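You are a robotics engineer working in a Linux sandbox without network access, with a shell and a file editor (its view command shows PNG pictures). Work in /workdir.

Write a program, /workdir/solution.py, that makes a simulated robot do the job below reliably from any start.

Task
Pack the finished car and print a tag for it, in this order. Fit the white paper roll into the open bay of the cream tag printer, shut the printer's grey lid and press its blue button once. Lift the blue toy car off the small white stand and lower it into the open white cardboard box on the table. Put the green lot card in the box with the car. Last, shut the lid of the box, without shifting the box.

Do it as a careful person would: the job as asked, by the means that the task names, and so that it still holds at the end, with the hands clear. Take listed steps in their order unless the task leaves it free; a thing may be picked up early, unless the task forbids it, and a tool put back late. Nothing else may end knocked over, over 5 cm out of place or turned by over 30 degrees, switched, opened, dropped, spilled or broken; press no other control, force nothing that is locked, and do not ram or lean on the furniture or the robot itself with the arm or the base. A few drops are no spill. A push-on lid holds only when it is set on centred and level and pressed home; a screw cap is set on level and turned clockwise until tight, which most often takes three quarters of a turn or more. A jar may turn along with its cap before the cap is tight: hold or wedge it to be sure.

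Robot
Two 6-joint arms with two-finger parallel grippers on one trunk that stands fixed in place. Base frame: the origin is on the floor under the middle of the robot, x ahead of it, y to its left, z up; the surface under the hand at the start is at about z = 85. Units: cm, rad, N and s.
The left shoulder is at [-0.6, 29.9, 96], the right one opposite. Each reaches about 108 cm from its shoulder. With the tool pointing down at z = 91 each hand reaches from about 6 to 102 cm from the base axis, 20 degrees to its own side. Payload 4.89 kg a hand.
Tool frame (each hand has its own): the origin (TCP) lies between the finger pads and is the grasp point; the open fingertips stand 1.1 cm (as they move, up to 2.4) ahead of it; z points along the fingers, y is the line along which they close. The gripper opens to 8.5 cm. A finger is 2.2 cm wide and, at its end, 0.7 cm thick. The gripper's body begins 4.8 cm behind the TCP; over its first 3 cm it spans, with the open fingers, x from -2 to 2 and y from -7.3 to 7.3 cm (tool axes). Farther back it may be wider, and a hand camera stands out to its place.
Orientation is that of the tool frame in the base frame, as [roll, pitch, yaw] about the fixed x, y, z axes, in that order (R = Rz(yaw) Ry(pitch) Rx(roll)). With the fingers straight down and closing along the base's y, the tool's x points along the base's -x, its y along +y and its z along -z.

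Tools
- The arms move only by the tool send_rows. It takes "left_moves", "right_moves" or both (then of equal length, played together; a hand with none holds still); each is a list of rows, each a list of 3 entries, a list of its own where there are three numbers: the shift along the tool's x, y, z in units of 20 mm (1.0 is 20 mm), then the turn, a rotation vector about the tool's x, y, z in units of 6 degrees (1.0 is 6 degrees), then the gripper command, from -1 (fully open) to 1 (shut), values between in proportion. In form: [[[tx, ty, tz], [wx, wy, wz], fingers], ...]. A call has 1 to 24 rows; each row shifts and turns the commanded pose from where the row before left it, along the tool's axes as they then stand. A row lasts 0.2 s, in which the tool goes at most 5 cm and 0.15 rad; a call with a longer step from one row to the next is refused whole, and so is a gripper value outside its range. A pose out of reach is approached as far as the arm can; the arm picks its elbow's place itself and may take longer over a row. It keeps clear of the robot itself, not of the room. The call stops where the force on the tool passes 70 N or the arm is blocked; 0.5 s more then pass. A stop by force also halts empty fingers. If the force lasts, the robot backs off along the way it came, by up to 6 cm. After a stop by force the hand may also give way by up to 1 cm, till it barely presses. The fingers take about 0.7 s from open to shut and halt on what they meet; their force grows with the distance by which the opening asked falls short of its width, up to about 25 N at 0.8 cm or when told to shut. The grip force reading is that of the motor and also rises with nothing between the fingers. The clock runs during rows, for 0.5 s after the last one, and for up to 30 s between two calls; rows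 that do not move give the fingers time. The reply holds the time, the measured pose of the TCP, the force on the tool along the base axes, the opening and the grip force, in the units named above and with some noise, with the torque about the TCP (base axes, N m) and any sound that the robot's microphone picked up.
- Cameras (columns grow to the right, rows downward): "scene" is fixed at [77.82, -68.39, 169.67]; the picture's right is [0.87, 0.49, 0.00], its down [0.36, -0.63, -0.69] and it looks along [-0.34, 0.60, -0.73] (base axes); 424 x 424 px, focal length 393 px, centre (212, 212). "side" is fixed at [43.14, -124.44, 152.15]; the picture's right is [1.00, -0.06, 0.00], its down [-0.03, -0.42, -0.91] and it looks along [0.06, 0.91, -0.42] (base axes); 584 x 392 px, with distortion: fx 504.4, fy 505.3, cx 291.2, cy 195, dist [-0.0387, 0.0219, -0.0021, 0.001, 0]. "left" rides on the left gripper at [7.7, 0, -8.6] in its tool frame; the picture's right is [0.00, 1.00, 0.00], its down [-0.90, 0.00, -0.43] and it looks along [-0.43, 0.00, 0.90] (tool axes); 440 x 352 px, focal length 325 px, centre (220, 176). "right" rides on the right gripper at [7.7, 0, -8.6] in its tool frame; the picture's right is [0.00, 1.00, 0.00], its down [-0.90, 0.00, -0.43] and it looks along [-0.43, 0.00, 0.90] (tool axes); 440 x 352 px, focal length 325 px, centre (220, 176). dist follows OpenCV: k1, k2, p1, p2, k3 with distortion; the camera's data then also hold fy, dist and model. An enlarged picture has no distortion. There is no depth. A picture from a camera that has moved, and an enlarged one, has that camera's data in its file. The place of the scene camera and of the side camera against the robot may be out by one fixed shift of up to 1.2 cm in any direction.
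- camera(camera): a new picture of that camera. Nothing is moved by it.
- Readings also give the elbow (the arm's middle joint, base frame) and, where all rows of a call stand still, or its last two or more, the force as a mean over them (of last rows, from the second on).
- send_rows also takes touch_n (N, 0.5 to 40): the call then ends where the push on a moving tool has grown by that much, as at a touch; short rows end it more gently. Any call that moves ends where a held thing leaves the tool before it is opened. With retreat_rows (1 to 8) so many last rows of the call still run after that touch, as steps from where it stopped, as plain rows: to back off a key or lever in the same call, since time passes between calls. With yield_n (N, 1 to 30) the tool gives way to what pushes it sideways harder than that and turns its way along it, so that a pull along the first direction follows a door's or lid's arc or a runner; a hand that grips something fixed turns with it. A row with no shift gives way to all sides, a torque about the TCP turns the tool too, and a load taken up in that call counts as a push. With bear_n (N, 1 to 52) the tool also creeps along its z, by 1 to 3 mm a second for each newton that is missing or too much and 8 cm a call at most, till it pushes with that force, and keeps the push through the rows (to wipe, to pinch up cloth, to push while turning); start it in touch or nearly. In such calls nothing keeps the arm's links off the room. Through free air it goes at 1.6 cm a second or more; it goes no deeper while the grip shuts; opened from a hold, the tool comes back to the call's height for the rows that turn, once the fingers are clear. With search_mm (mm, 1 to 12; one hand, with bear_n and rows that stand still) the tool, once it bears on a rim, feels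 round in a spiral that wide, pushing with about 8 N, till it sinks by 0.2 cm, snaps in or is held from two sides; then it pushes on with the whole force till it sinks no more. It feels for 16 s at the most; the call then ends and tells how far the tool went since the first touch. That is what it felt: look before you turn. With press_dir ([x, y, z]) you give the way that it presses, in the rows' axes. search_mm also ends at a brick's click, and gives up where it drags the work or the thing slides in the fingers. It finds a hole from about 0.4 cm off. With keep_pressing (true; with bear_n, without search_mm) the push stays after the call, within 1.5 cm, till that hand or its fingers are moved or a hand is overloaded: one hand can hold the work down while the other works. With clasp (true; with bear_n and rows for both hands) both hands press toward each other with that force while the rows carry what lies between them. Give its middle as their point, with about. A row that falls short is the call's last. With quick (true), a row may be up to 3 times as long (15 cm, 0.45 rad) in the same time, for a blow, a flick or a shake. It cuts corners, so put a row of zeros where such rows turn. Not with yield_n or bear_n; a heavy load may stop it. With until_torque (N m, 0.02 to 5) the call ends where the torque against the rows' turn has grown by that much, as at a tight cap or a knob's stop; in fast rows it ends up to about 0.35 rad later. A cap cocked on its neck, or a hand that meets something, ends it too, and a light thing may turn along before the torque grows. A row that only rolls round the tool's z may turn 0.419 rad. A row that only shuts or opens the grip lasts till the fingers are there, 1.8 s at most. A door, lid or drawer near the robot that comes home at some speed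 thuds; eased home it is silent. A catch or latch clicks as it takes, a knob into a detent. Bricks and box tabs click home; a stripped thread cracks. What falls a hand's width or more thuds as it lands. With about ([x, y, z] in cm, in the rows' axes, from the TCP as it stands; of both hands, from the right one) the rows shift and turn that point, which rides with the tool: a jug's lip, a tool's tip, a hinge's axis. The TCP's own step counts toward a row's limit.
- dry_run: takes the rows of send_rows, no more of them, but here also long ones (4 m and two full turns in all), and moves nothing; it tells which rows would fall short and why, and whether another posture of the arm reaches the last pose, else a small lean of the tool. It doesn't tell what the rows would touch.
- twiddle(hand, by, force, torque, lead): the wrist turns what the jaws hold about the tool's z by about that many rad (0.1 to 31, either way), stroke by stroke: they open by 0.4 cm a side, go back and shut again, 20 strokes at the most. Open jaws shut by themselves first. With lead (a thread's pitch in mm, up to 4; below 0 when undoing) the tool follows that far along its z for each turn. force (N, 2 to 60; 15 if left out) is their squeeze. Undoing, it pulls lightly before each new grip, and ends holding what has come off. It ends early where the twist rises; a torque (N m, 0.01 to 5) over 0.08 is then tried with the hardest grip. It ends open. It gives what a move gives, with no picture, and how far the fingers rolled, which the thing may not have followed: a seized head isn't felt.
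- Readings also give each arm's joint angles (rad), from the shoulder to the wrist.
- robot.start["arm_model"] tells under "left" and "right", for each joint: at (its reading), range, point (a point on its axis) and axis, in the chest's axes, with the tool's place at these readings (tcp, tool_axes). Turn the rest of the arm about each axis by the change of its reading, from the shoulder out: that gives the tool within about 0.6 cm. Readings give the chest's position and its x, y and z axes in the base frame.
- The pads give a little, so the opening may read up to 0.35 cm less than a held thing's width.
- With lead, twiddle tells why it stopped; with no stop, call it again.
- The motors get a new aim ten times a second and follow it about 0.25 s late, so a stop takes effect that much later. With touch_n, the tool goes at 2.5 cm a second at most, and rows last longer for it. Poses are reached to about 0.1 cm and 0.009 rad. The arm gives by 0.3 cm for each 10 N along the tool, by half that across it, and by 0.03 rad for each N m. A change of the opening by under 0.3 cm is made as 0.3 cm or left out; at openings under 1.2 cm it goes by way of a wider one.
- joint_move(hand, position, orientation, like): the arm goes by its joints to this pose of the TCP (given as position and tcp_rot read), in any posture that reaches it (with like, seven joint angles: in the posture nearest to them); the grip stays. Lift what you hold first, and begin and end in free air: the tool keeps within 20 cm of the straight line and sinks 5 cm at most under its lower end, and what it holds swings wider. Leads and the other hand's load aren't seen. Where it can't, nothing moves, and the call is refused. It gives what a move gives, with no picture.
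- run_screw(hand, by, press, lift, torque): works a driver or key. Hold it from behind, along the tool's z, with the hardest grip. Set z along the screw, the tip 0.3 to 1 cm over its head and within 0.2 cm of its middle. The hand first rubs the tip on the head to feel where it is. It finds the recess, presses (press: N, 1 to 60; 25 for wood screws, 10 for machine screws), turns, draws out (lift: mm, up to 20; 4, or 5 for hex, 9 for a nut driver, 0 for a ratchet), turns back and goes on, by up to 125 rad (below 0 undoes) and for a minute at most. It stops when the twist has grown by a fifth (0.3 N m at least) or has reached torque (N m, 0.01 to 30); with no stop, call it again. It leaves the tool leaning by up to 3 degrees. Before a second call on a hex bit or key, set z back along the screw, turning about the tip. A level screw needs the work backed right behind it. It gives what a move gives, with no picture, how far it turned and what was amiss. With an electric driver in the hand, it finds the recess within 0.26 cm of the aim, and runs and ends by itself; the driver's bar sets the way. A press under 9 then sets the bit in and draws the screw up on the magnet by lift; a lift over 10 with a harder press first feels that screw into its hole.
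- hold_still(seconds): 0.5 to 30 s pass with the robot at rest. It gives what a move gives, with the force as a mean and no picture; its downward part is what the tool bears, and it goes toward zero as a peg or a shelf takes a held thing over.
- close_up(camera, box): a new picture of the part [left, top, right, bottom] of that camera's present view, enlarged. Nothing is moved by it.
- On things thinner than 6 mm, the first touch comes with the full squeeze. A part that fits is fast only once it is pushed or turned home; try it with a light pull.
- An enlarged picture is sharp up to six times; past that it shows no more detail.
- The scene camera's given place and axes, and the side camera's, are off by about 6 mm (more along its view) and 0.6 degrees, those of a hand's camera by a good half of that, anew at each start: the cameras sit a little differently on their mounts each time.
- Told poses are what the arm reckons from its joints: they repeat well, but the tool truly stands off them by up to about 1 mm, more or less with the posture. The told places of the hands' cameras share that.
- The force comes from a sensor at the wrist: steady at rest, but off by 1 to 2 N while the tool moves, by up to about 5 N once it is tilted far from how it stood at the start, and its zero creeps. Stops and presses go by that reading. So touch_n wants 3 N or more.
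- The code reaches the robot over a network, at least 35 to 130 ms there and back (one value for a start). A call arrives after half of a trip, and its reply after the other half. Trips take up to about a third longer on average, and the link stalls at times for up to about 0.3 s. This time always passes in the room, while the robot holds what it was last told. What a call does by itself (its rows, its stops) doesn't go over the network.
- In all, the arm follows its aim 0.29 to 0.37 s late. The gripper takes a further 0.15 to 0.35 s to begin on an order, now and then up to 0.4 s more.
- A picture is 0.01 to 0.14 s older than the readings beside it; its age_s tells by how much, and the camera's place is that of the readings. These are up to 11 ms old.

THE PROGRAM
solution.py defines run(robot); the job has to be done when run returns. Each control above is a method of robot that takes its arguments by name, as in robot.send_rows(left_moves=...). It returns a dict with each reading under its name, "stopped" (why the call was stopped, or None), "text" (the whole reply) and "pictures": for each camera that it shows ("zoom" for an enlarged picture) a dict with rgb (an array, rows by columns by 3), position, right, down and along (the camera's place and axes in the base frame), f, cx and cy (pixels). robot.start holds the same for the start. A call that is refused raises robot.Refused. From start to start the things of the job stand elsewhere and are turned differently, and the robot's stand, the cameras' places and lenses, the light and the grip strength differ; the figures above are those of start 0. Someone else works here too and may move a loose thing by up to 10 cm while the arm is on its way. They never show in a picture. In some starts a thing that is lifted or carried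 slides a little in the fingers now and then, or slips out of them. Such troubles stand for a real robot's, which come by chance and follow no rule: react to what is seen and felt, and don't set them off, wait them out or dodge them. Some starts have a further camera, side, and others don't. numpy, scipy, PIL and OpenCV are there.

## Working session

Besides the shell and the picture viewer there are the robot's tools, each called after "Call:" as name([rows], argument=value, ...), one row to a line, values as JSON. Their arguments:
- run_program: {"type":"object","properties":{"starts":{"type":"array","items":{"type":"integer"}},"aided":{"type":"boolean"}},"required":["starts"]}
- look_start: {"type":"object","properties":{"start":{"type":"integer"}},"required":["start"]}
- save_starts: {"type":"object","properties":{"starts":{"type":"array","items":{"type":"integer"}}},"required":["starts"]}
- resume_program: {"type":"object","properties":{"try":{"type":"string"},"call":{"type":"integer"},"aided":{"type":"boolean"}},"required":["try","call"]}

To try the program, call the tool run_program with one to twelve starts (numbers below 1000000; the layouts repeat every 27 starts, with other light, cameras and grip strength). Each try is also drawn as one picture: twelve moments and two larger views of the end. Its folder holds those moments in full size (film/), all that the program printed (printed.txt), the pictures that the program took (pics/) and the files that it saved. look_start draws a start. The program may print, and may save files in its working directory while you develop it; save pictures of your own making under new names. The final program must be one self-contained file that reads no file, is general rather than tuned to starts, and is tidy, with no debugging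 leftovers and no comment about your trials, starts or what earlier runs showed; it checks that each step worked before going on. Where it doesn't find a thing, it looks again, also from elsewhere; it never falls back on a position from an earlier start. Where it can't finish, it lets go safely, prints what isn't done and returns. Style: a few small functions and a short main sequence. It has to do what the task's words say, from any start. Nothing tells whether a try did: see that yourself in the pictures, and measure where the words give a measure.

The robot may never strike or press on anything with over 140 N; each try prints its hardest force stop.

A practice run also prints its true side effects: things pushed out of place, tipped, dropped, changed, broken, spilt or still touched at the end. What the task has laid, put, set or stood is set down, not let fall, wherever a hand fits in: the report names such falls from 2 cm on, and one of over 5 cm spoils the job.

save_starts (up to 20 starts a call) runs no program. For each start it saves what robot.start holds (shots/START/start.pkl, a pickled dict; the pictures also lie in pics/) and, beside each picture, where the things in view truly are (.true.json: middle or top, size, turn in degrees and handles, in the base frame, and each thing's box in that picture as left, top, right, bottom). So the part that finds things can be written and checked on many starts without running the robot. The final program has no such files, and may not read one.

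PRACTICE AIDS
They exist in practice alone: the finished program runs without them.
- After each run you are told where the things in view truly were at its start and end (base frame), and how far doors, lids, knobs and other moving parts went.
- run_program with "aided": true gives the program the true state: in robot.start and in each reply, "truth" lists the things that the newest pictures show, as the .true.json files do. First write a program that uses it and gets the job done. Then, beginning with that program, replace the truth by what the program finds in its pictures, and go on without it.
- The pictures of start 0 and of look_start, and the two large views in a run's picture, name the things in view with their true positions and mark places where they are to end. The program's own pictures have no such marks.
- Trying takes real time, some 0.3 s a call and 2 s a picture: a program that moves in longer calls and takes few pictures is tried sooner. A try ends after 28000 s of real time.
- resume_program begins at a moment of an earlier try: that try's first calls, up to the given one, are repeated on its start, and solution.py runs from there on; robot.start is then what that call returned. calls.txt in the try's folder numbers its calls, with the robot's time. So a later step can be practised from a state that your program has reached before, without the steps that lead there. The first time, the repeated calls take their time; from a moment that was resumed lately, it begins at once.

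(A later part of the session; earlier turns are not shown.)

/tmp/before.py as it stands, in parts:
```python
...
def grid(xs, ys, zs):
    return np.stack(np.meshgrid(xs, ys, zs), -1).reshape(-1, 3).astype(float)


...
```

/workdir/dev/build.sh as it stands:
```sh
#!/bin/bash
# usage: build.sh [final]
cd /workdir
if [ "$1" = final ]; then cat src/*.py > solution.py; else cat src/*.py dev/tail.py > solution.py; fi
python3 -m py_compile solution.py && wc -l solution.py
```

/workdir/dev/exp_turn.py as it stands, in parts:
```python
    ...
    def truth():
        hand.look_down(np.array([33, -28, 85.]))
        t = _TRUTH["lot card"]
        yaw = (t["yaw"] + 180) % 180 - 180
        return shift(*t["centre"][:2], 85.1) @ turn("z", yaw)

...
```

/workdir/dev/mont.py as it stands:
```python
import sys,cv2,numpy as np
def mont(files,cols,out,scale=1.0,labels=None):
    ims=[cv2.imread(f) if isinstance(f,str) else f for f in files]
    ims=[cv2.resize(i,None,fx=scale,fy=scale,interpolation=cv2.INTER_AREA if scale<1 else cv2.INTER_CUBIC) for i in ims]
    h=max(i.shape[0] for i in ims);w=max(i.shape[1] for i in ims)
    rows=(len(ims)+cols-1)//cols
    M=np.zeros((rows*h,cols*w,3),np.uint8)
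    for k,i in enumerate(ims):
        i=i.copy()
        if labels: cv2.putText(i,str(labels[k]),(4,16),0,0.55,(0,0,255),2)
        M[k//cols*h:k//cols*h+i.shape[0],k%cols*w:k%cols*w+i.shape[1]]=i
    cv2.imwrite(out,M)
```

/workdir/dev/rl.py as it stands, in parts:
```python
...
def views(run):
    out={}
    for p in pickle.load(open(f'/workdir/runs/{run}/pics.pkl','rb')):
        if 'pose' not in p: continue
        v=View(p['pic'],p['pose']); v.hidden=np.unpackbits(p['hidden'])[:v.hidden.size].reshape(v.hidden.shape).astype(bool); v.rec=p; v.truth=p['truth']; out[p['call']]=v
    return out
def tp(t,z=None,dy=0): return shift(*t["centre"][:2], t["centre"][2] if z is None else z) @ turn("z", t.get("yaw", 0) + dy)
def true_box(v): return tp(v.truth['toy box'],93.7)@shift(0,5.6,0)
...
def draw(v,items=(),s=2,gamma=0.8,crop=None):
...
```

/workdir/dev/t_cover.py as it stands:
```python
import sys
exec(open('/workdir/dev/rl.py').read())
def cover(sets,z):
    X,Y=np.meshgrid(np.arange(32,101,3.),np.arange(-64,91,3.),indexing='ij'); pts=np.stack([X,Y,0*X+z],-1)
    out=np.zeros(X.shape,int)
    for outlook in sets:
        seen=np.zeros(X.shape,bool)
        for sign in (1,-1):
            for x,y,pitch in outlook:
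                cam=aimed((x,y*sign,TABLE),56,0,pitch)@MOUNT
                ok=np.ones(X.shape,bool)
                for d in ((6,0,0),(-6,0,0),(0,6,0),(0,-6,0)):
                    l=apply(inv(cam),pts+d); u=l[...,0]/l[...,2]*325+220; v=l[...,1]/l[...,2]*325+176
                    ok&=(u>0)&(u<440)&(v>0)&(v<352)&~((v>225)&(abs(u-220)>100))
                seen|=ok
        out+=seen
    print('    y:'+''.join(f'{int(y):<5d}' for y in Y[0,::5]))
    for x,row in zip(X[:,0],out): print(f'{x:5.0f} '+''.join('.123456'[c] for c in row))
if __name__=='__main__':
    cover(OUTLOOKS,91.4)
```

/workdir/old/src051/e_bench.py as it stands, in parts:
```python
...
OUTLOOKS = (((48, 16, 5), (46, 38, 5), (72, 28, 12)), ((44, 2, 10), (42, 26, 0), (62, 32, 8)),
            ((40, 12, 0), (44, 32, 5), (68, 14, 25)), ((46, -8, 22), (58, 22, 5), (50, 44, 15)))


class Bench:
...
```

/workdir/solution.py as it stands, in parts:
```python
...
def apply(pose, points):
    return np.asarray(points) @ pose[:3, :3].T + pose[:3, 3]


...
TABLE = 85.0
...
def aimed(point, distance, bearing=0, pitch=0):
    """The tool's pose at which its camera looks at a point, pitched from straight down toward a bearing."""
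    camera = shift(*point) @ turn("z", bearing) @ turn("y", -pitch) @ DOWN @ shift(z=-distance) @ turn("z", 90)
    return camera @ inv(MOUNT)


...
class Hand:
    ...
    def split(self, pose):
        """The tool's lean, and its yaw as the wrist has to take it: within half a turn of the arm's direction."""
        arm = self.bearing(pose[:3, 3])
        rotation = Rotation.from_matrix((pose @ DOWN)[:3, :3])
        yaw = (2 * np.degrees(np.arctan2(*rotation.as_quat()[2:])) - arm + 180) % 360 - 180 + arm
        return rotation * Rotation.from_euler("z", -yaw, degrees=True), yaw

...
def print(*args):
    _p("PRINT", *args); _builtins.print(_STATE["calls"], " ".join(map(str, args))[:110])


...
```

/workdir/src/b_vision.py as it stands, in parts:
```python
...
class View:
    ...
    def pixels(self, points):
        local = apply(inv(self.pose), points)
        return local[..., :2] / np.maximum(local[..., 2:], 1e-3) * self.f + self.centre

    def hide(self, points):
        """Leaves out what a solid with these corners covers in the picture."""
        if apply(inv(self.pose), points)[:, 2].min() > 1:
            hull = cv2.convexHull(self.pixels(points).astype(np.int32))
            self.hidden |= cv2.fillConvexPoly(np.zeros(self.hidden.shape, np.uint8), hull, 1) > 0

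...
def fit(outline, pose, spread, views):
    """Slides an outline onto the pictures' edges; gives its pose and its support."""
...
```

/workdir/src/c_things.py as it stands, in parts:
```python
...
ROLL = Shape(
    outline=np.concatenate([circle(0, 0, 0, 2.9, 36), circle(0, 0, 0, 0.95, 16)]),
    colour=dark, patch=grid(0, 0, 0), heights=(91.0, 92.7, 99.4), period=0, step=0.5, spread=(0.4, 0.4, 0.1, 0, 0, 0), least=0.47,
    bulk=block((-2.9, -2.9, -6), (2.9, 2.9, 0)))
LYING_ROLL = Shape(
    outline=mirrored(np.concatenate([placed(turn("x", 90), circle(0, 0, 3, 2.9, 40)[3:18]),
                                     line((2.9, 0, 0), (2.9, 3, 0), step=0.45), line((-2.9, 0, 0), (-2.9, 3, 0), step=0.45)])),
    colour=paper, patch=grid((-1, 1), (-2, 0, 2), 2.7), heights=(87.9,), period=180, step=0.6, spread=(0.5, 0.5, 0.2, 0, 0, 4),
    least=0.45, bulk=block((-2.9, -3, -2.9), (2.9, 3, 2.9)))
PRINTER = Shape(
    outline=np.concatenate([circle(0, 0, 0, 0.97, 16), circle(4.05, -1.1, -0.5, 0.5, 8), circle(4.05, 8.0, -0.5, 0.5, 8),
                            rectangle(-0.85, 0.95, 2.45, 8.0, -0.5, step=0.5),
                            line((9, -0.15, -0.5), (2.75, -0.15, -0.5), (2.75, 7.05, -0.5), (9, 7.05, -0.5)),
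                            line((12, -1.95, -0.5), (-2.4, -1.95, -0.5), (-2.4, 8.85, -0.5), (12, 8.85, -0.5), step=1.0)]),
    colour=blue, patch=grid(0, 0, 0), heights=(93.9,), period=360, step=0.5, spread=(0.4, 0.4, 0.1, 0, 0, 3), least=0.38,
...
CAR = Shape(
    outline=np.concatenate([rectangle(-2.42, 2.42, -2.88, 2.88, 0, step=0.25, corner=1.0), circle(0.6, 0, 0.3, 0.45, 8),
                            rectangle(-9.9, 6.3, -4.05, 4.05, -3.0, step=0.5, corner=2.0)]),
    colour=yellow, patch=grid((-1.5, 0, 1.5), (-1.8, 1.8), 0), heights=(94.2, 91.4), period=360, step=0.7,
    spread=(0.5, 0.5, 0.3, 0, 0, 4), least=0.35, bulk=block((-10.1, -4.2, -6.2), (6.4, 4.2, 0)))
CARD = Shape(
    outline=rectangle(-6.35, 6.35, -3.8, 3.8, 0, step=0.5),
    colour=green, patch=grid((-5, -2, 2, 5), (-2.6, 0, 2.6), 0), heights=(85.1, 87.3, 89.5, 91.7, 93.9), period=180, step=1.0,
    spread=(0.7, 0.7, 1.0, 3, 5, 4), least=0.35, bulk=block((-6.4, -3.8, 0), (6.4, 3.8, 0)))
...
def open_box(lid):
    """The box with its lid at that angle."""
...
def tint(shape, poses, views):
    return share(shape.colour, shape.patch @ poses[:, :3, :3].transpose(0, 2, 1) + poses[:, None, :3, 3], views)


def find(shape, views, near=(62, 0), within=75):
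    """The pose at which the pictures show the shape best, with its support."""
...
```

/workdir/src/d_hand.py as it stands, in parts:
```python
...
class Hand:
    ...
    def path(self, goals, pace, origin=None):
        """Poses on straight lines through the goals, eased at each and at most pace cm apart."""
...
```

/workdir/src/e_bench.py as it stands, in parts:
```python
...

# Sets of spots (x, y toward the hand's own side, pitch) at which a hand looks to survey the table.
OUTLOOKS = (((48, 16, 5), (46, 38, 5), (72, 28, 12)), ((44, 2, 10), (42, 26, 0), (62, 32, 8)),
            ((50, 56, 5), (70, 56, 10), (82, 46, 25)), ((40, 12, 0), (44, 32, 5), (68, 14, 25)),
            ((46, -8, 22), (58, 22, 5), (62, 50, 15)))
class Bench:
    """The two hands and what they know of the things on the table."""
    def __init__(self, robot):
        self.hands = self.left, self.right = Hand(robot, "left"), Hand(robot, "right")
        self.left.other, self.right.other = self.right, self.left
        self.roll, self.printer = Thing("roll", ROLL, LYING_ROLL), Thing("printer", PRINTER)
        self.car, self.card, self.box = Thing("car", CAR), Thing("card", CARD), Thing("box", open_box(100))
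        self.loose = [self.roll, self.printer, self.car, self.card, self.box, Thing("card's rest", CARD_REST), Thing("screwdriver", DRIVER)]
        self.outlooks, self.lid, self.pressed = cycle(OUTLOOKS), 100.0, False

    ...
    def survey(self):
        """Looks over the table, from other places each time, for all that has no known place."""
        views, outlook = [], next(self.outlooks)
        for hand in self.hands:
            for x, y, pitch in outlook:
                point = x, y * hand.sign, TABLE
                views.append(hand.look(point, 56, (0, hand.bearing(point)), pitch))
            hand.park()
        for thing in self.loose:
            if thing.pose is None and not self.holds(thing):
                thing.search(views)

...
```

View /workdir/view/m1.png

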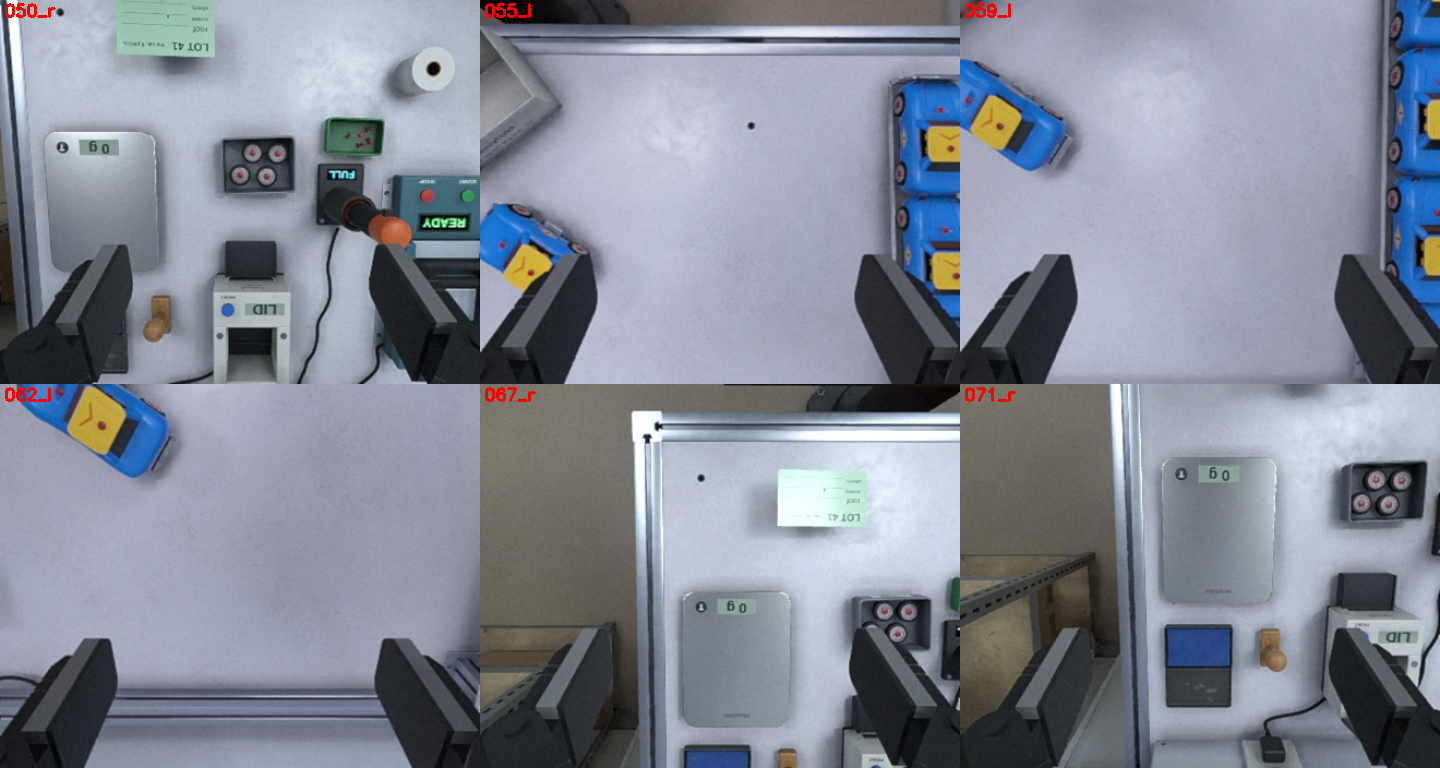

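```bash
cd /workdir && cp old/src051/e_bench.py src/e_bench.py && python3 - <<'E'
def sub(f,a,b):
    s=open(f).read(); assert s.count(a)==1,(f,a,s.count(a)); open(f,'w').write(s.replace(a,b))
f='src/e_bench.py'
sub(f,'''# Sets of spots (x, y toward the hand's own side, pitch) at which a hand looks to survey the table.
''','''# Sets of spots (x, y toward the hand's own side, pitch) at which a hand looks to survey the table. As the table is
# longer on the left, the left hand takes one of the far spots with each set.
''')
sub(f,'''(50, 44, 15)))
''','''(50, 44, 15)))
FAR_SPOTS = ((66, 52, 15), (76, 54, 25), (52, 56, 5), (70, 56, 20))
''')
sub(f,'cycle(OUTLOOKS), 100.0','cycle(zip(OUTLOOKS, FAR_SPOTS)), 100.0')
sub(f,'''        views, outlook = [], next(self.outlooks)
        for hand in self.hands:
            for x, y, pitch in outlook:
''','''        views, (outlook, far) = [], next(self.outlooks)
        for hand, spots in (self.left, (*outlook, far)), (self.right, outlook):
            for x, y, pitch in spots:
''')
E
python3 - <<'E'
exec(open('/workdir/dev/t_cover.py').read().split("if __name__")[0])
cover([(*o,f) for o,f in zip(OUTLOOKS,FAR_SPOTS)],91.4)
for o in FAR_SPOTS+((72,28,12),(70,56,10)):
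    T=aimed((o[0],o[1],TABLE),56,0,o[2]); w=apply(T,(0,0,-14.2)); print(o,T[:3,3],w,np.linalg.norm(w-(6,42,96)).round(1))
E
dev/build.sh && cat >> solution.py <<'E'


def _run(robot):
    bench = Bench(robot)
    for _ in OUTLOOKS:
        for thing in bench.loose: thing.pose = None
        bench.survey()
E
```

```text
    y:-64  -49  -34  -19  -4   11   26   41   56   71   86   
   32 3333444444444444444444444444444444444444333221111...
   35 3333444444444444444444444444444444444444333221111...
   38 3333444444444444444444444444444444444444333321111...
   41 3333444444444444444444444444444444444444333321111...
   44 33344444444444444444444444444444444444444333211111..
   47 33444444444444444444444444444444444444444333332111..
   50 33444444444444444444444444444444444444444333333211..
   53 33444444444444444444444444444444444444444333333311..
   56 4444444444444444444443344444444444444444444444321...
   59 4444444444444444444443344444444444444444444444331...
   62 4444443344444444444443444444444444443444444433331...
   65 4444443344444444334443444434444444443444444433331...
   68 44444433333344443333333333344444333334444444222211..
   71 4444443333334433333333333333344423333444444432111...
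   74 2333333333333333332221122233343323333333332222111...
   77 233333322223333333111..1113334332222233333321.......
   80 233333321222233211111..1111123222211233333321.......
   83 233333311222233211111..111112322222123333331........
   86 23333331.111122211111..111112211111.23333331........
   89 23333332.111122211111.1111112221111123333332........
   92 22222221.111122211111.1111112221111.12222222........
   95 22222221.111122211111.1111112221111.222222221.......
   98 11111111.....111111111111111111.....11111111........
(66, 52, 15) [ 57.51  52.   129.23] [ 60.1   52.   143.19] 72.5
(76, 54, 25) [ 59.96  54.   127.09] [ 60.08  54.   141.29] 71.6
(52, 56, 5) [ 51.32  56.   130.03] [ 56.29  56.   143.34] 70.5
(70, 56, 20) [ 57.69  56.   128.32] [ 59.05  56.   142.46] 71.9
(72, 28, 12) [ 65.84  28.   129.62] [ 69.15  28.   143.42] 80.2
(70, 56, 10) [ 65.4  56.  129.8] [ 69.19  56.   143.49] 80.3
1190 solution.py
```

Call:
run_program(starts=[13,1014,1025], aided=true)

```text
start 13: the program ran to its end; ended at 146 s after 94 calls; force stops 0; side effects: none; picture: runs/057_start13/film.png
truly, at the start (base frame, cm): tag roll middle [44.2, -6.0, 88.0], turned 7.0 degrees; printer lid middle [89.1, -30.5, 98.4], turned to 80.0 degrees (shut 0.0, open 105.0); print button middle [77.5, -33.9, 93.5], slid to -0.0 (shut 0.0, open 0.3); toy car middle [58.7, 29.2, 91.5], turned -35.0 degrees; toy box middle [38.5, 21.0, 89.3], turned 127.0 degrees; lot card middle [39.0, -42.0, 91.7], turned -90.0 degrees; box lid middle [33.2, 17.1, 99.8], turned to 100.0 degrees (shut 0.0, open 150.0); direction switch middle [61.6, -16.5, 103.9], slid to -0.5 (shut -0.5, open 0.5); cordless screwdriver middle [63.5, -16.5, 97.5], turned -90.0 degrees; bonnet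 screw middle [56.8, 26.5, 92.3], turned -35.0 degrees; car roof middle [56.0, 11.5, 85.3], turned -80.0 degrees; front right wheel middle [52.9, 27.3, 89.7], turned to 0.0 degrees (shut 0.0, open 360.0); start button middle [61.9, 1.5, 88.7], slid to -0.0 (shut 0.0, open 0.3); car roof middle [59.7, 30.6, 94.1], turned -35.0 degrees; roof screw middle [60.1, 31.2, 94.2], turned -35.0 degrees; stop button middle [61.9, -4.5, 88.7], slid to -0.0 (shut 0.0, open 0.3)
truly, at the end (base frame, cm): tag roll middle [44.2, -6.0, 88.0], turned 7.0 degrees; printer lid middle [89.1, -30.5, 98.4], turned to 80.0 degrees (shut 0.0, open 105.0); print button middle [77.5, -33.9, 93.5], slid to -0.0 (shut 0.0, open 0.3); toy car middle [58.7, 29.2, 91.5], turned -35.0 degrees; toy box middle [38.5, 21.0, 89.3], turned 127.0 degrees; lot card middle [39.0, -42.0, 91.7], turned -90.0 degrees; box lid middle [33.2, 17.1, 99.8], turned to 100.0 degrees (shut 0.0, open 150.0); tape measure middle [39.0, -42.0, 88.3], turned -90.0 degrees; bench scale tare button middle [54.9, -59.0, 86.9], slid to -0.0 (shut 0.0, open 0.2); roof screw middle [60.1, 31.2, 94.2], turned -35.0 degrees; car roof middle [59.7, 30.6, 94.1], turned -35.0 degrees; rear right wheel middle [58.6, 35.5, 89.7], turned to 0.0 degrees (shut 0.0, open 360.0); bonnet screw middle [56.8, 26.5, 92.3], turned -35.0 degrees; bench scale middle [63.5, -53.5, 85.9], turned -90.0 degrees; front right wheel middle [52.9, 27.3, 89.7], turned to 0.0 degrees (shut 0.0, open 360.0); spare wheel middle [55.7, -30.3, 86.0], turned -47.0 degrees
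truly, parts that move: printer lid turns from 0 (shut) to 105 (open) degrees: 80 at the start, 80 to 80 on the way, 80 at the end; print button slides from 0 (shut) to 3 (open) mm: -0 at the start, -0 to -0 on the way, -0 at the end; box lid turns from 0 (shut) to 150 (open) degrees: 100 at the start, 100 to 100 on the way, 100 at the end; direction switch slides from -5 (shut) to 5 (open) mm: -5 at the start, -5 to -5 on the way, -5 at the end; front right wheel turns from 0 (shut) to 360 (open) degrees: 0 at the start, 0 to 0 on the way, 0 at the end; start button slides from 0 (shut) to 3 (open) mm: -0 at the start, -0 to -0 on the way, -0 at the end; stop button slides from 0 (shut) to 3 (open) mm: -0 at the start, -0 to -0 on the way, -0 at the end; rear right wheel turns from 0 (shut) to 360 (open) degrees: 0 at the start, 0 to 0 on the way, 0 at the end

start 1014: the program ran to its end; ended at 144 s after 94 calls; force stops 0; side effects: none; picture: runs/057_start1014/film.png
truly, at the start (base frame, cm): tag roll middle [47.4, -8.5, 88.0], turned 156.0 degrees; printer lid middle [94.1, -20.5, 98.4], turned to 80.0 degrees (shut 0.0, open 105.0); print button middle [82.5, -23.9, 93.5], slid to -0.0 (shut 0.0, open 0.3); toy car middle [63.7, 39.2, 91.5], turned -35.0 degrees; toy box middle [46.4, 22.1, 89.3], turned -89.0 degrees; lot card middle [43.9, -32.0, 91.7], turned -90.0 degrees; box lid middle [53.0, 22.2, 99.8], turned to 100.0 degrees (shut 0.0, open 150.0); cordless screwdriver middle [68.5, -6.5, 97.5], turned -90.0 degrees; spare wheel middle [60.7, -20.3, 86.0], turned -47.0 degrees; spare wheel middle [60.8, -16.5, 86.0], turned -82.0 degrees; parts tray middle [62.5, -19.5, 86.8], turned -88.0 degrees; tape measure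 middle [44.0, -32.0, 88.3], turned -90.0 degrees; spare wheel middle [64.3, -18.1, 86.0], turned -58.0 degrees; spare wheel middle [64.1, -22.2, 86.0], turned -71.0 degrees; spare screw middle [58.0, -5.6, 85.8], turned -130.0 degrees; parts tray middle [58.2, -5.0, 86.2], turned -92.0 degrees
truly, at the end (base frame, cm): tag roll middle [47.4, -8.5, 88.0], turned 156.0 degrees; printer lid middle [94.1, -20.5, 98.4], turned to 80.0 degrees (shut 0.0, open 105.0); print button middle [82.5, -23.9, 93.5], slid to -0.0 (shut 0.0, open 0.3); toy car middle [63.7, 39.2, 91.5], turned -35.0 degrees; toy box middle [46.4, 22.1, 89.3], turned -89.0 degrees; lot card middle [43.9, -32.0, 91.7], turned -90.0 degrees; box lid middle [53.0, 22.2, 99.8], turned to 100.0 degrees (shut 0.0, open 150.0); car roof middle [64.7, 40.6, 94.1], turned -35.0 degrees; roof screw middle [65.1, 41.2, 94.2], turned -35.0 degrees; bonnet screw middle [61.8, 36.5, 92.3], turned -35.0 degrees; front right wheel middle [57.9, 37.3, 89.7], turned to 0.0 degrees (shut 0.0, open 360.0); rear right wheel middle [63.6, 45.5, 89.7], turned to 0.0 degrees (shut 0.0, open 360.0); tape measure middle [44.0, -32.0, 88.3], turned -90.0 degrees; bench scale tare button middle [59.9, -49.0, 86.9], slid to -0.0 (shut 0.0, open 0.2); front left wheel middle [63.9, 33.1, 89.7], turned to 0.0 degrees (shut 0.0, open 360.0); rear left wheel middle [69.6, 41.3, 89.7], turned to 0.0 degrees (shut 0.0, open 360.0)
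truly, parts that move: printer lid turns from 0 (shut) to 105 (open) degrees: 80 at the start, 80 to 80 on the way, 80 at the end; print button slides from 0 (shut) to 3 (open) mm: -0 at the start, -0 to -0 on the way, -0 at the end; box lid turns from 0 (shut) to 150 (open) degrees: 100 at the start, 100 to 100 on the way, 100 at the end; front right wheel turns from 0 (shut) to 360 (open) degrees: 0 at the start, 0 to 0 on the way, 0 at the end; rear right wheel turns from 0 (shut) to 360 (open) degrees: 0 at the start, 0 to 0 on the way, 0 at the end; front left wheel turns from 0 (shut) to 360 (open) degrees: 0 at the start, 0 to 0 on the way, 0 at the end; rear left wheel turns from 0 (shut) to 360 (open) degrees: 0 at the start, 0 to 0 on the way, 0 at the end; direction switch slides from -5 (shut) to 5 (open) mm: -5 at the start, -5 to -5 on the way, -5 at the end

start 1025: the program ran to its end; ended at 138 s after 94 calls; force stops 0; side effects: none; picture: runs/057_start1025/film.png
truly, at the start (base frame, cm): tag roll middle [35.3, -22.8, 88.0], turned -6.0 degrees; printer lid middle [89.1, -25.5, 98.4], turned to 80.0 degrees (shut 0.0, open 105.0); print button middle [77.5, -28.9, 93.5], slid to -0.0 (shut 0.0, open 0.3); toy car middle [58.7, 34.2, 91.5], turned -35.0 degrees; toy box middle [35.9, -3.3, 89.3], turned 111.0 degrees; lot card middle [38.9, -37.0, 91.7], turned -90.0 degrees; box lid middle [29.7, -5.7, 99.8], turned to 100.0 degrees (shut 0.0, open 150.0); direction switch middle [61.5, -11.5, 103.9], slid to -0.5 (shut -0.5, open 0.5); cordless screwdriver middle [63.5, -11.5, 97.5], turned -90.0 degrees; spare screw middle [52.0, -7.6, 85.8], turned 10.0 degrees; start button middle [61.9, 6.5, 88.7], slid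 to -0.0 (shut 0.0, open 0.3); stop button middle [61.9, 0.5, 88.7], slid to -0.0 (shut 0.0, open 0.3); spare screw middle [53.9, -7.5, 85.8], turned -70.0 degrees; spare screw middle [53.0, -8.8, 85.9], turned -55.0 degrees; tape measure middle [39.0, -37.0, 88.3], turned -90.0 degrees; parts tray middle [53.2, -10.0, 86.2], turned -92.0 degrees
truly, at the end (base frame, cm): tag roll middle [35.3, -22.8, 88.0], turned -6.0 degrees; printer lid middle [89.1, -25.5, 98.4], turned to 80.0 degrees (shut 0.0, open 105.0); print button middle [77.5, -28.9, 93.5], slid to -0.0 (shut 0.0, open 0.3); toy car middle [58.7, 34.2, 91.5], turned -35.0 degrees; toy box middle [35.9, -3.3, 89.3], turned 111.0 degrees; lot card middle [38.9, -37.0, 91.7], turned -90.0 degrees; box lid middle [29.7, -5.7, 99.8], turned to 100.0 degrees (shut 0.0, open 150.0); roof screw middle [60.1, 36.2, 94.2], turned -35.0 degrees; car roof middle [59.7, 35.6, 94.1], turned -35.0 degrees; tape measure middle [39.0, -37.0, 88.3], turned -90.0 degrees; bench scale tare button middle [54.9, -54.0, 86.9], slid to -0.0 (shut 0.0, open 0.2); rear right wheel middle [58.6, 40.5, 89.7], turned to 0.0 degrees (shut 0.0, open 360.0); bonnet screw middle [56.8, 31.5, 92.3], turned -35.0 degrees; front right wheel middle [52.9, 32.3, 89.7], turned to 0.0 degrees (shut 0.0, open 360.0); bench scale middle [63.5, -48.5, 85.9], turned -90.0 degrees; rear left wheel middle [64.6, 36.3, 89.7], turned to 0.0 degrees (shut 0.0, open 360.0)
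truly, parts that move: printer lid turns from 0 (shut) to 105 (open) degrees: 80 at the start, 80 to 80 on the way, 80 at the end; print button slides from 0 (shut) to 3 (open) mm: -0 at the start, -0 to -0 on the way, -0 at the end; box lid turns from 0 (shut) to 150 (open) degrees: 100 at the start, 100 to 100 on the way, 100 at the end; direction switch slides from -5 (shut) to 5 (open) mm: -5 at the start, -5 to -5 on the way, -5 at the end; start button slides from 0 (shut) to 3 (open) mm: -0 at the start, -0 to -0 on the way, -0 at the end; stop button slides from 0 (shut) to 3 (open) mm: -0 at the start, -0 to -0 on the way, -0 at the end; front right wheel turns from 0 (shut) to 360 (open) degrees: 0 at the start, 0 to 0 on the way, 0 at the end; rear right wheel turns from 0 (shut) to 360 (open) degrees: 0 at the start, 0 to 0 on the way, 0 at the end
```

```bash
cd /workdir && for s in 13 1014 1025; do echo == $s; grep -E "find|DRY|SHORT" runs/057_start$s/log.txt | grep -v -E "screwdriver" | awk '{print $1,$3,$5}' | uniq | tr '\n' ';'; echo; grep -c -E "DRY|SHORT" runs/057_start$s/log.txt; done
cat > dev/t_far.py <<'E'
exec(open('/workdir/dev/rl.py').read())
ims=[];labs=[]
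for run in ('057_start13','057_start1014','057_start1025'):
    V=views(run); L=[v for v in V.values() if v.rec['hand']=='left']
    for k,v in enumerate(L[3::4]):
        ims.append(draw(v,s=1)); labs.append(f'{run[9:]} {k}')
        v.hide(apply(tp(v.truth['toy car']),grid((-6,6),(-10,10),(-6,4))))
        v.hide(apply(tp(v.truth['toy box']),grid((-11,11),(-11,11),(-5,15))))
        print(run,k,[(n,round(float(find(S,[v])[1]),2)) for n,S in (('roll',ROLL),('lying',LYING_ROLL),('car',CAR),('card',CARD),('box',open_box(100)),('printer',PRINTER))])
mont(ims,4,'/workdir/view/m1.png',0.8,labs)
E
python3 dev/t_far.py
```

```text
== 13
[25] roll 0.78;[25] lying 0.28;[25] printer 0.69;[25] car 0.75;[25] card 0.80;[25] box 0.71;[25] card 0.80;[48] roll 0.81;[48] lying 0.32;[48] printer 0.71;[48] car 0.76;[48] card 0.76;[48] box 0.68;[48] card 0.76;[71] roll 0.79;[71] lying 0.31;[71] printer 0.19;[71] car 0.68;[71] card 0.78;[71] box 0.69;[71] card 0.78;[94] roll 0.77;[94] lying 0.30;[94] printer 0.66;[94] car 0.71;[94] card 0.78;[94] box 0.62;[94] card 0.78;
0
== 1014
[25] roll 0.74;[25] lying 0.31;[25] printer 0.72;[25] car 0.75;[25] card 0.79;[25] box 0.58;[25] card 0.79;[48] roll 0.75;[48] lying 0.23;[48] printer 0.63;[48] car 0.70;[48] card 0.70;[48] box 0.66;[48] card 0.70;[71] roll 0.76;[71] lying 0.40;[71] printer 0.69;[71] car 0.68;[71] card 0.76;[71] box 0.62;[71] card 0.76;[94] roll 0.71;[94] lying 0.25;[94] printer 0.47;[94] car 0.65;[94] card 0.65;[94] box 0.59;[94] card 0.65;
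0
== 1025
[25] roll 0.68;[25] lying 0.27;[25] printer 0.71;[25] car 0.75;[25] card: ;[25] box 0.26;[25] card: ;[48] roll 0.61;[48] lying 0.31;[48] printer 0.71;[48] car 0.74;[48] card 0.64;[48] box 0.39;[48] card 0.64;[71] roll 0.58;[71] lying 0.18;[71] printer 0.63;[71] car 0.71;[71] card 0.37;[71] box 0.20;[71] card 0.37;[94] roll 0.38;[94] lying 0.31;[94] printer 0.62;[94] car 0.67;[94] card 0.32;[94] box 0.26;[94] card 0.32;
0
057_start13 0 [('roll', 0.14), ('lying', 0.07), ('car', 0.0), ('card', 0.0), ('box', 0.0), ('printer', 0.0)]
057_start13 1 [('roll', 0.07), ('lying', 0.0), ('car', 0.0), ('card', 0.0), ('box', 0.0), ('printer', 0.0)]
057_start13 2 [('roll', 0.24), ('lying', 0.14), ('car', 0.0), ('card', 0.0), ('box', 0.0), ('printer', 0.0)]
057_start13 3 [('roll', 0.17), ('lying', 0.04), ('car', 0.0), ('card', 0.0), ('box', 0.0), ('printer', 0.0)]
057_start1014 0 [('roll', 0.17), ('lying', 0.04), ('car', 0.27), ('card', 0.0), ('box', 0.0), ('printer', 0.18)]
057_start1014 1 [('roll', 0.33), ('lying', 0.01), ('car', 0.12), ('card', 0.0), ('box', 0.0), ('printer', 0.14)]
057_start1014 2 [('roll', 0.34), ('lying', 0.18), ('car', 0.0), ('card', 0.0), ('box', 0.29), ('printer', 0.0)]
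057_start1014 3 [('roll', 0.13), ('lying', 0.03), ('car', 0.12), ('card', 0.0), ('box', 0.01), ('printer', 0.0)]
057_start1025 0 [('roll', 0.01), ('lying', 0.0), ('car', 0.05), ('card', 0.0), ('box', 0.0), ('printer', 0.0)]
057_start1025 1 [('roll', 0.06), ('lying', 0.02), ('car', 0.0), ('card', 0.0), ('box', 0.01), ('printer', 0.0)]
057_start1025 2 [('roll', 0.24), ('lying', 0.19), ('car', 0.0), ('card', 0.0), ('box', 0.3), ('printer', 0.0)]
057_start1025 3 [('roll', 0.04), ('lying', 0.0), ('car', 0.0), ('card', 0.0), ('box', 0.0), ('printer', 0.0)]
```

View /workdir/view/m1.png

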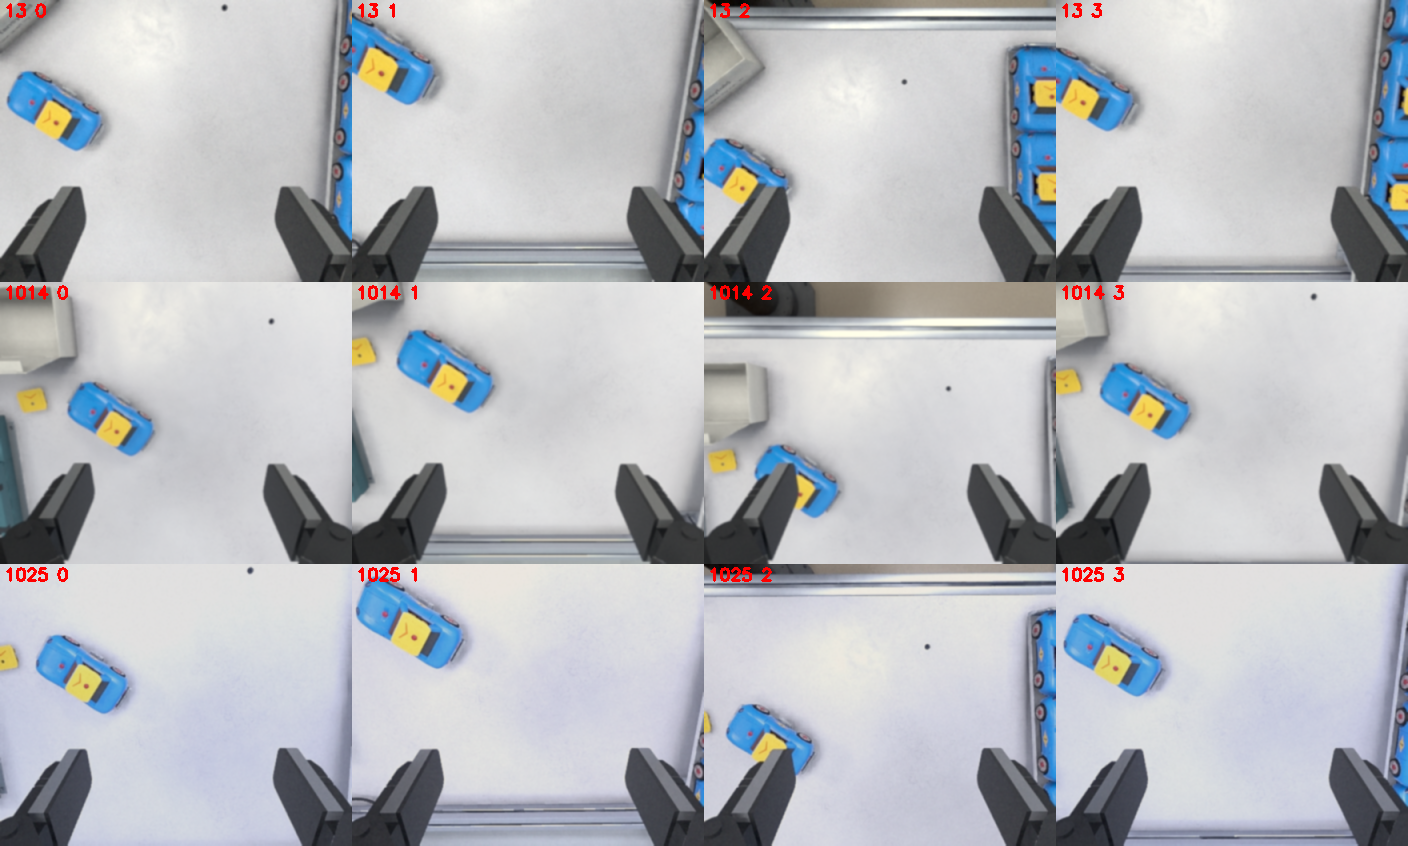

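```bash
cd /workdir && python3 - <<'E'
def sub(f,a,b):
    s=open(f).read(); assert s.count(a)==1,(f,a,s.count(a)); open(f,'w').write(s.replace(a,b))
f='src/e_bench.py'
sub(f,'the left hand takes one of the far spots with each set.','the left hand adds the far spot to each set.')
sub(f,'FAR_SPOTS = ((66, 52, 15), (76, 54, 25), (52, 56, 5), (70, 56, 20))','FAR_SPOT = 70, 56, 20')
sub(f,'cycle(zip(OUTLOOKS, FAR_SPOTS))','cycle(OUTLOOKS)')
sub(f,'views, (outlook, far) = [], next','views, outlook = [], next')
sub(f,'(*outlook, far)','(*outlook, FAR_SPOT)')
E
cat > dev/t_bright.py <<'E'
exec(open('/workdir/dev/rl.py').read())
V=list(views('057_start1025').values()); B=open_box(100)
ims=[];labs=[]
for k in range(4):
    S=V[7*k:7*k+7]; T=true_box(S[-1]); C=tp(S[-1].truth['lot card'])
    p,q=fit(B.outline,T,B.spread,S); c,cq=fit(CARD.outline,C,CARD.spread,S)
    print(k,'box edges',round(q,2),'tint',tint(B,p[None],S),'found',find(B,S)[1].round(2),'| card edges',round(cq,2),'tint',tint(CARD,c[None],S))
    for v in S:
        raw=v.rec['pic']['rgb']; lev=raw.min(2); white=np.median(raw[lev>=np.percentile(lev,75)],0)
        def col(P):
            u=np.round(v.pixels(P)).astype(int); ok=(u>=0).all(1)&(u[:,0]<440)&(u[:,1]<352); u=u[ok]; u=u[~v.hidden[u[:,1],u[:,0]]]
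            return (np.median(raw[u[:,1],u[:,0]],0),len(u)) if len(u) else None
        if k<2: print('   ',v.rec['hand'],white,'box',col(apply(p,B.patch)),round(float(tint(B,p[None],[v])[0]),2),'card',col(apply(c,CARD.patch)),round(float(tint(CARD,c[None],[v])[0]),2))
        if k<2: ims.append(raw[...,::-1].copy()); labs.append(v.rec['hand'])
mont(ims,4,'/workdir/view/m1.png',0.8,labs)
E
python3 dev/t_bright.py
```

```text
0 box edges 0.58 tint [0.13] found 0.26 | card edges 0.44 tint [0.33]
    left [254. 255. 255.] box (array([165., 168., 180.]), 19) 0.0 card None 0.0
    left [235. 240. 255.] box None 0.0 card None 0.0
    left [231. 236. 255.] box None 0.0 card None 0.0
    left [252. 254. 255.] box None 0.0 card None 0.0
    right [254. 254. 255.] box (array([172., 174., 185.]), 21) 0.14 card (array([236. , 254.5, 254. ]), 12) 0.33
    right [247. 248. 255.] box (array([157., 161., 170.]), 7) 0.19 card (array([243., 254., 255.]), 12) 0.33
    right [254. 254. 255.] box None 0.0 card None 0.0
1 box edges 0.59 tint [0.46] found 0.39 | card edges 0.64 tint [0.96]
    left [243. 249. 255.] box (array([149.5, 154. , 165. ]), 22) 0.27 card None 0.0
    left [241. 247. 255.] box (array([159.5, 162. , 175.5]), 10) 0.0 card None 0.0
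    left [237. 242. 255.] box (array([172., 175., 184.]), 1) 0.06 card None 0.0
    left [239. 245. 255.] box None 0.0 card None 0.0
    right [236. 236. 249.] box (array([161., 161., 168.]), 22) 0.5 card (array([194.5, 231.5, 219. ]), 4) 0.48
    right [240. 240. 254.] box (array([157., 160., 169.]), 21) 0.76 card (array([219.5, 253. , 242.5]), 12) 1.0
    right [246. 248. 254.] box (array([179., 177., 182.]), 3) 0.13 card (array([218.5, 253.5, 243.5]), 12) 0.92
2 box edges 0.56 tint [0.35] found 0.2 | card edges 0.49 tint [0.54]
3 box edges 0.56 tint [0.22] found 0.26 | card edges 0.45 tint [0.52]
```

View /workdir/view/m1.png

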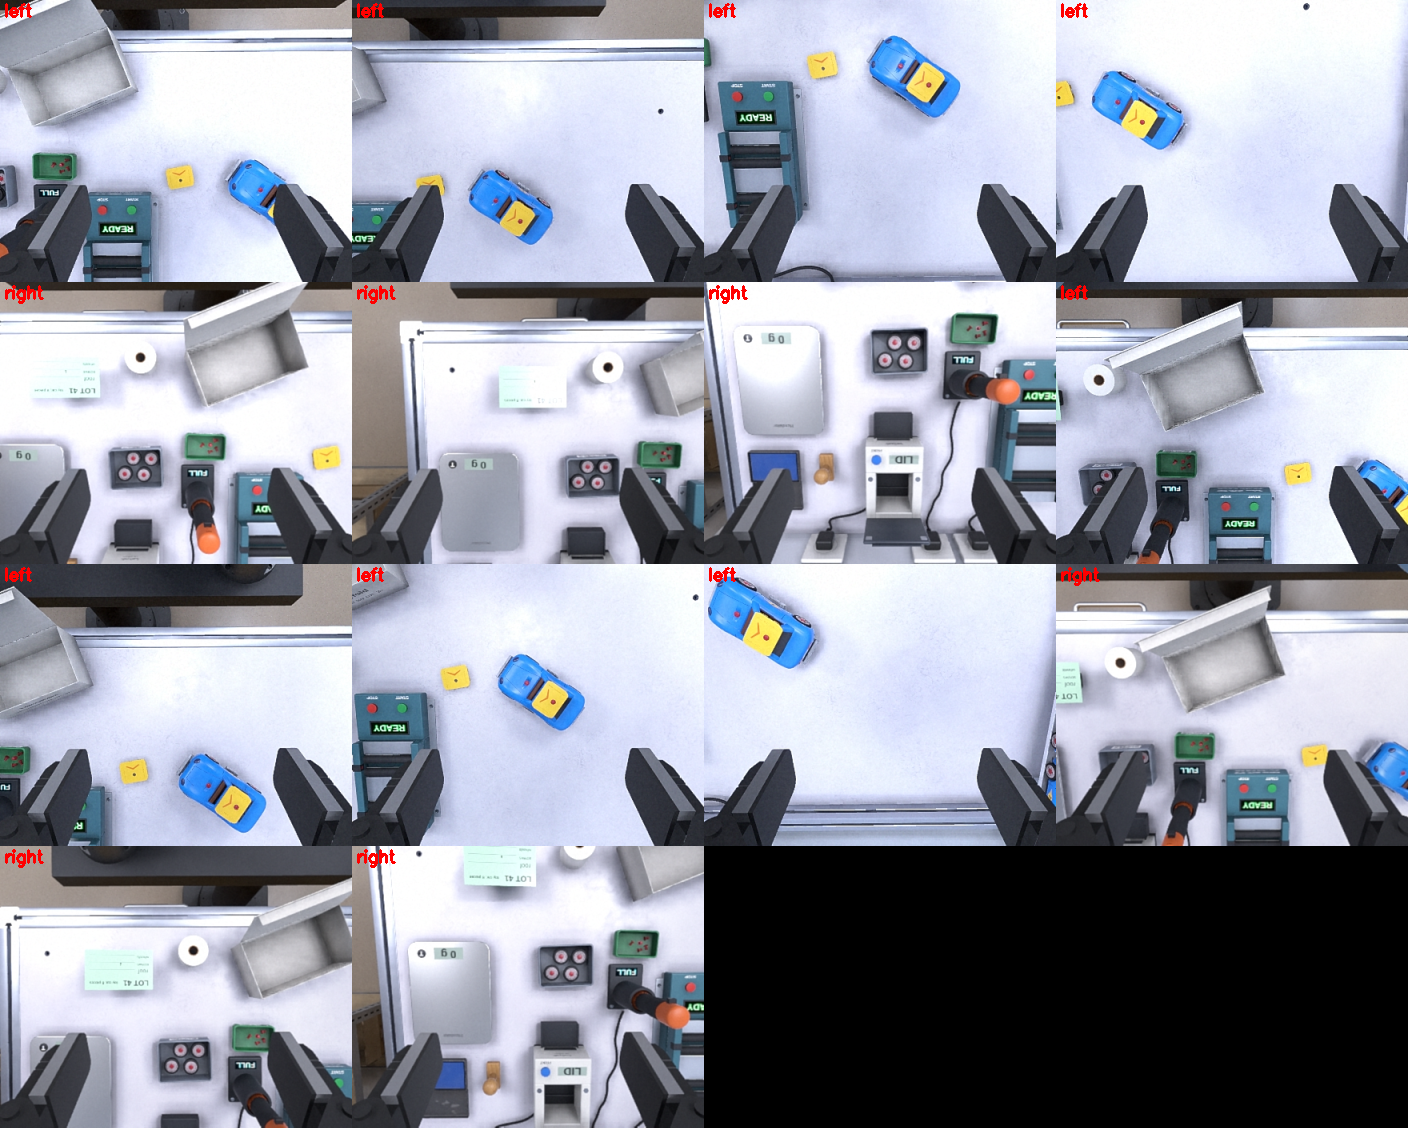

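```bash
cd /workdir && cat > dev/t_clip.py <<'E'
import glob,cv2,numpy as np,os
out={}
for d in sorted(glob.glob('/workdir/runs/0[345]*_start*')):
    n=int(d.split('start')[-1]); fs=[f for f in sorted(glob.glob(d+'/pics/*.png')) if f.endswith(('left.png','right.png'))][4:10]
    if len(fs)<6: continue
    c=[(cv2.imread(f).max(2)>250).mean() for f in fs]
    if n not in out or os.path.exists(d+'/pics.pkl'): out[n]=(round(np.mean(c[:3]),2),round(np.mean(c[3:]),2),d.split('/')[-1],os.path.exists(d+'/pics.pkl'))
print(len(out))
for n,v in sorted(out.items(),key=lambda kv:-max(kv[1][:2]))[:24]: print(n,*v)
E
python3 dev/t_clip.py
```

```text
95
1023 0.55 0.15 047_start1023 False
1021 0.54 0.03 047_start1021 False
1025 0.38 0.47 057_start1025 True
40 0.46 0.06 041_start40 False
54 0.37 0.09 043_start54 True
1022 0.36 0.0 051_start1022 False
16 0.34 0.05 045_start16 True
80 0.0 0.33 046_start80 True
1002 0.32 0.01 050_start1002 False
999 0.05 0.29 050_start999 False
1020 0.13 0.28 050_start1020 False
74 0.04 0.27 046_start74 True
1015 0.14 0.25 047_start1015 False
70 0.24 0.01 046_start70 True
68 0.23 0.01 045_start68 True
77 0.23 0.01 046_start77 True
9 0.0 0.22 035_start9 True
23 0.01 0.21 045_start23 True
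58 0.2 0.1 044_start58 True
1000 0.0 0.2 050_start1000 False
20 0.0 0.19 040_start20 True
1009 0.19 0.08 047_start1009 False
1 0.18 0.01 045_start1 True
69 0.18 0.0 046_start69 True
```

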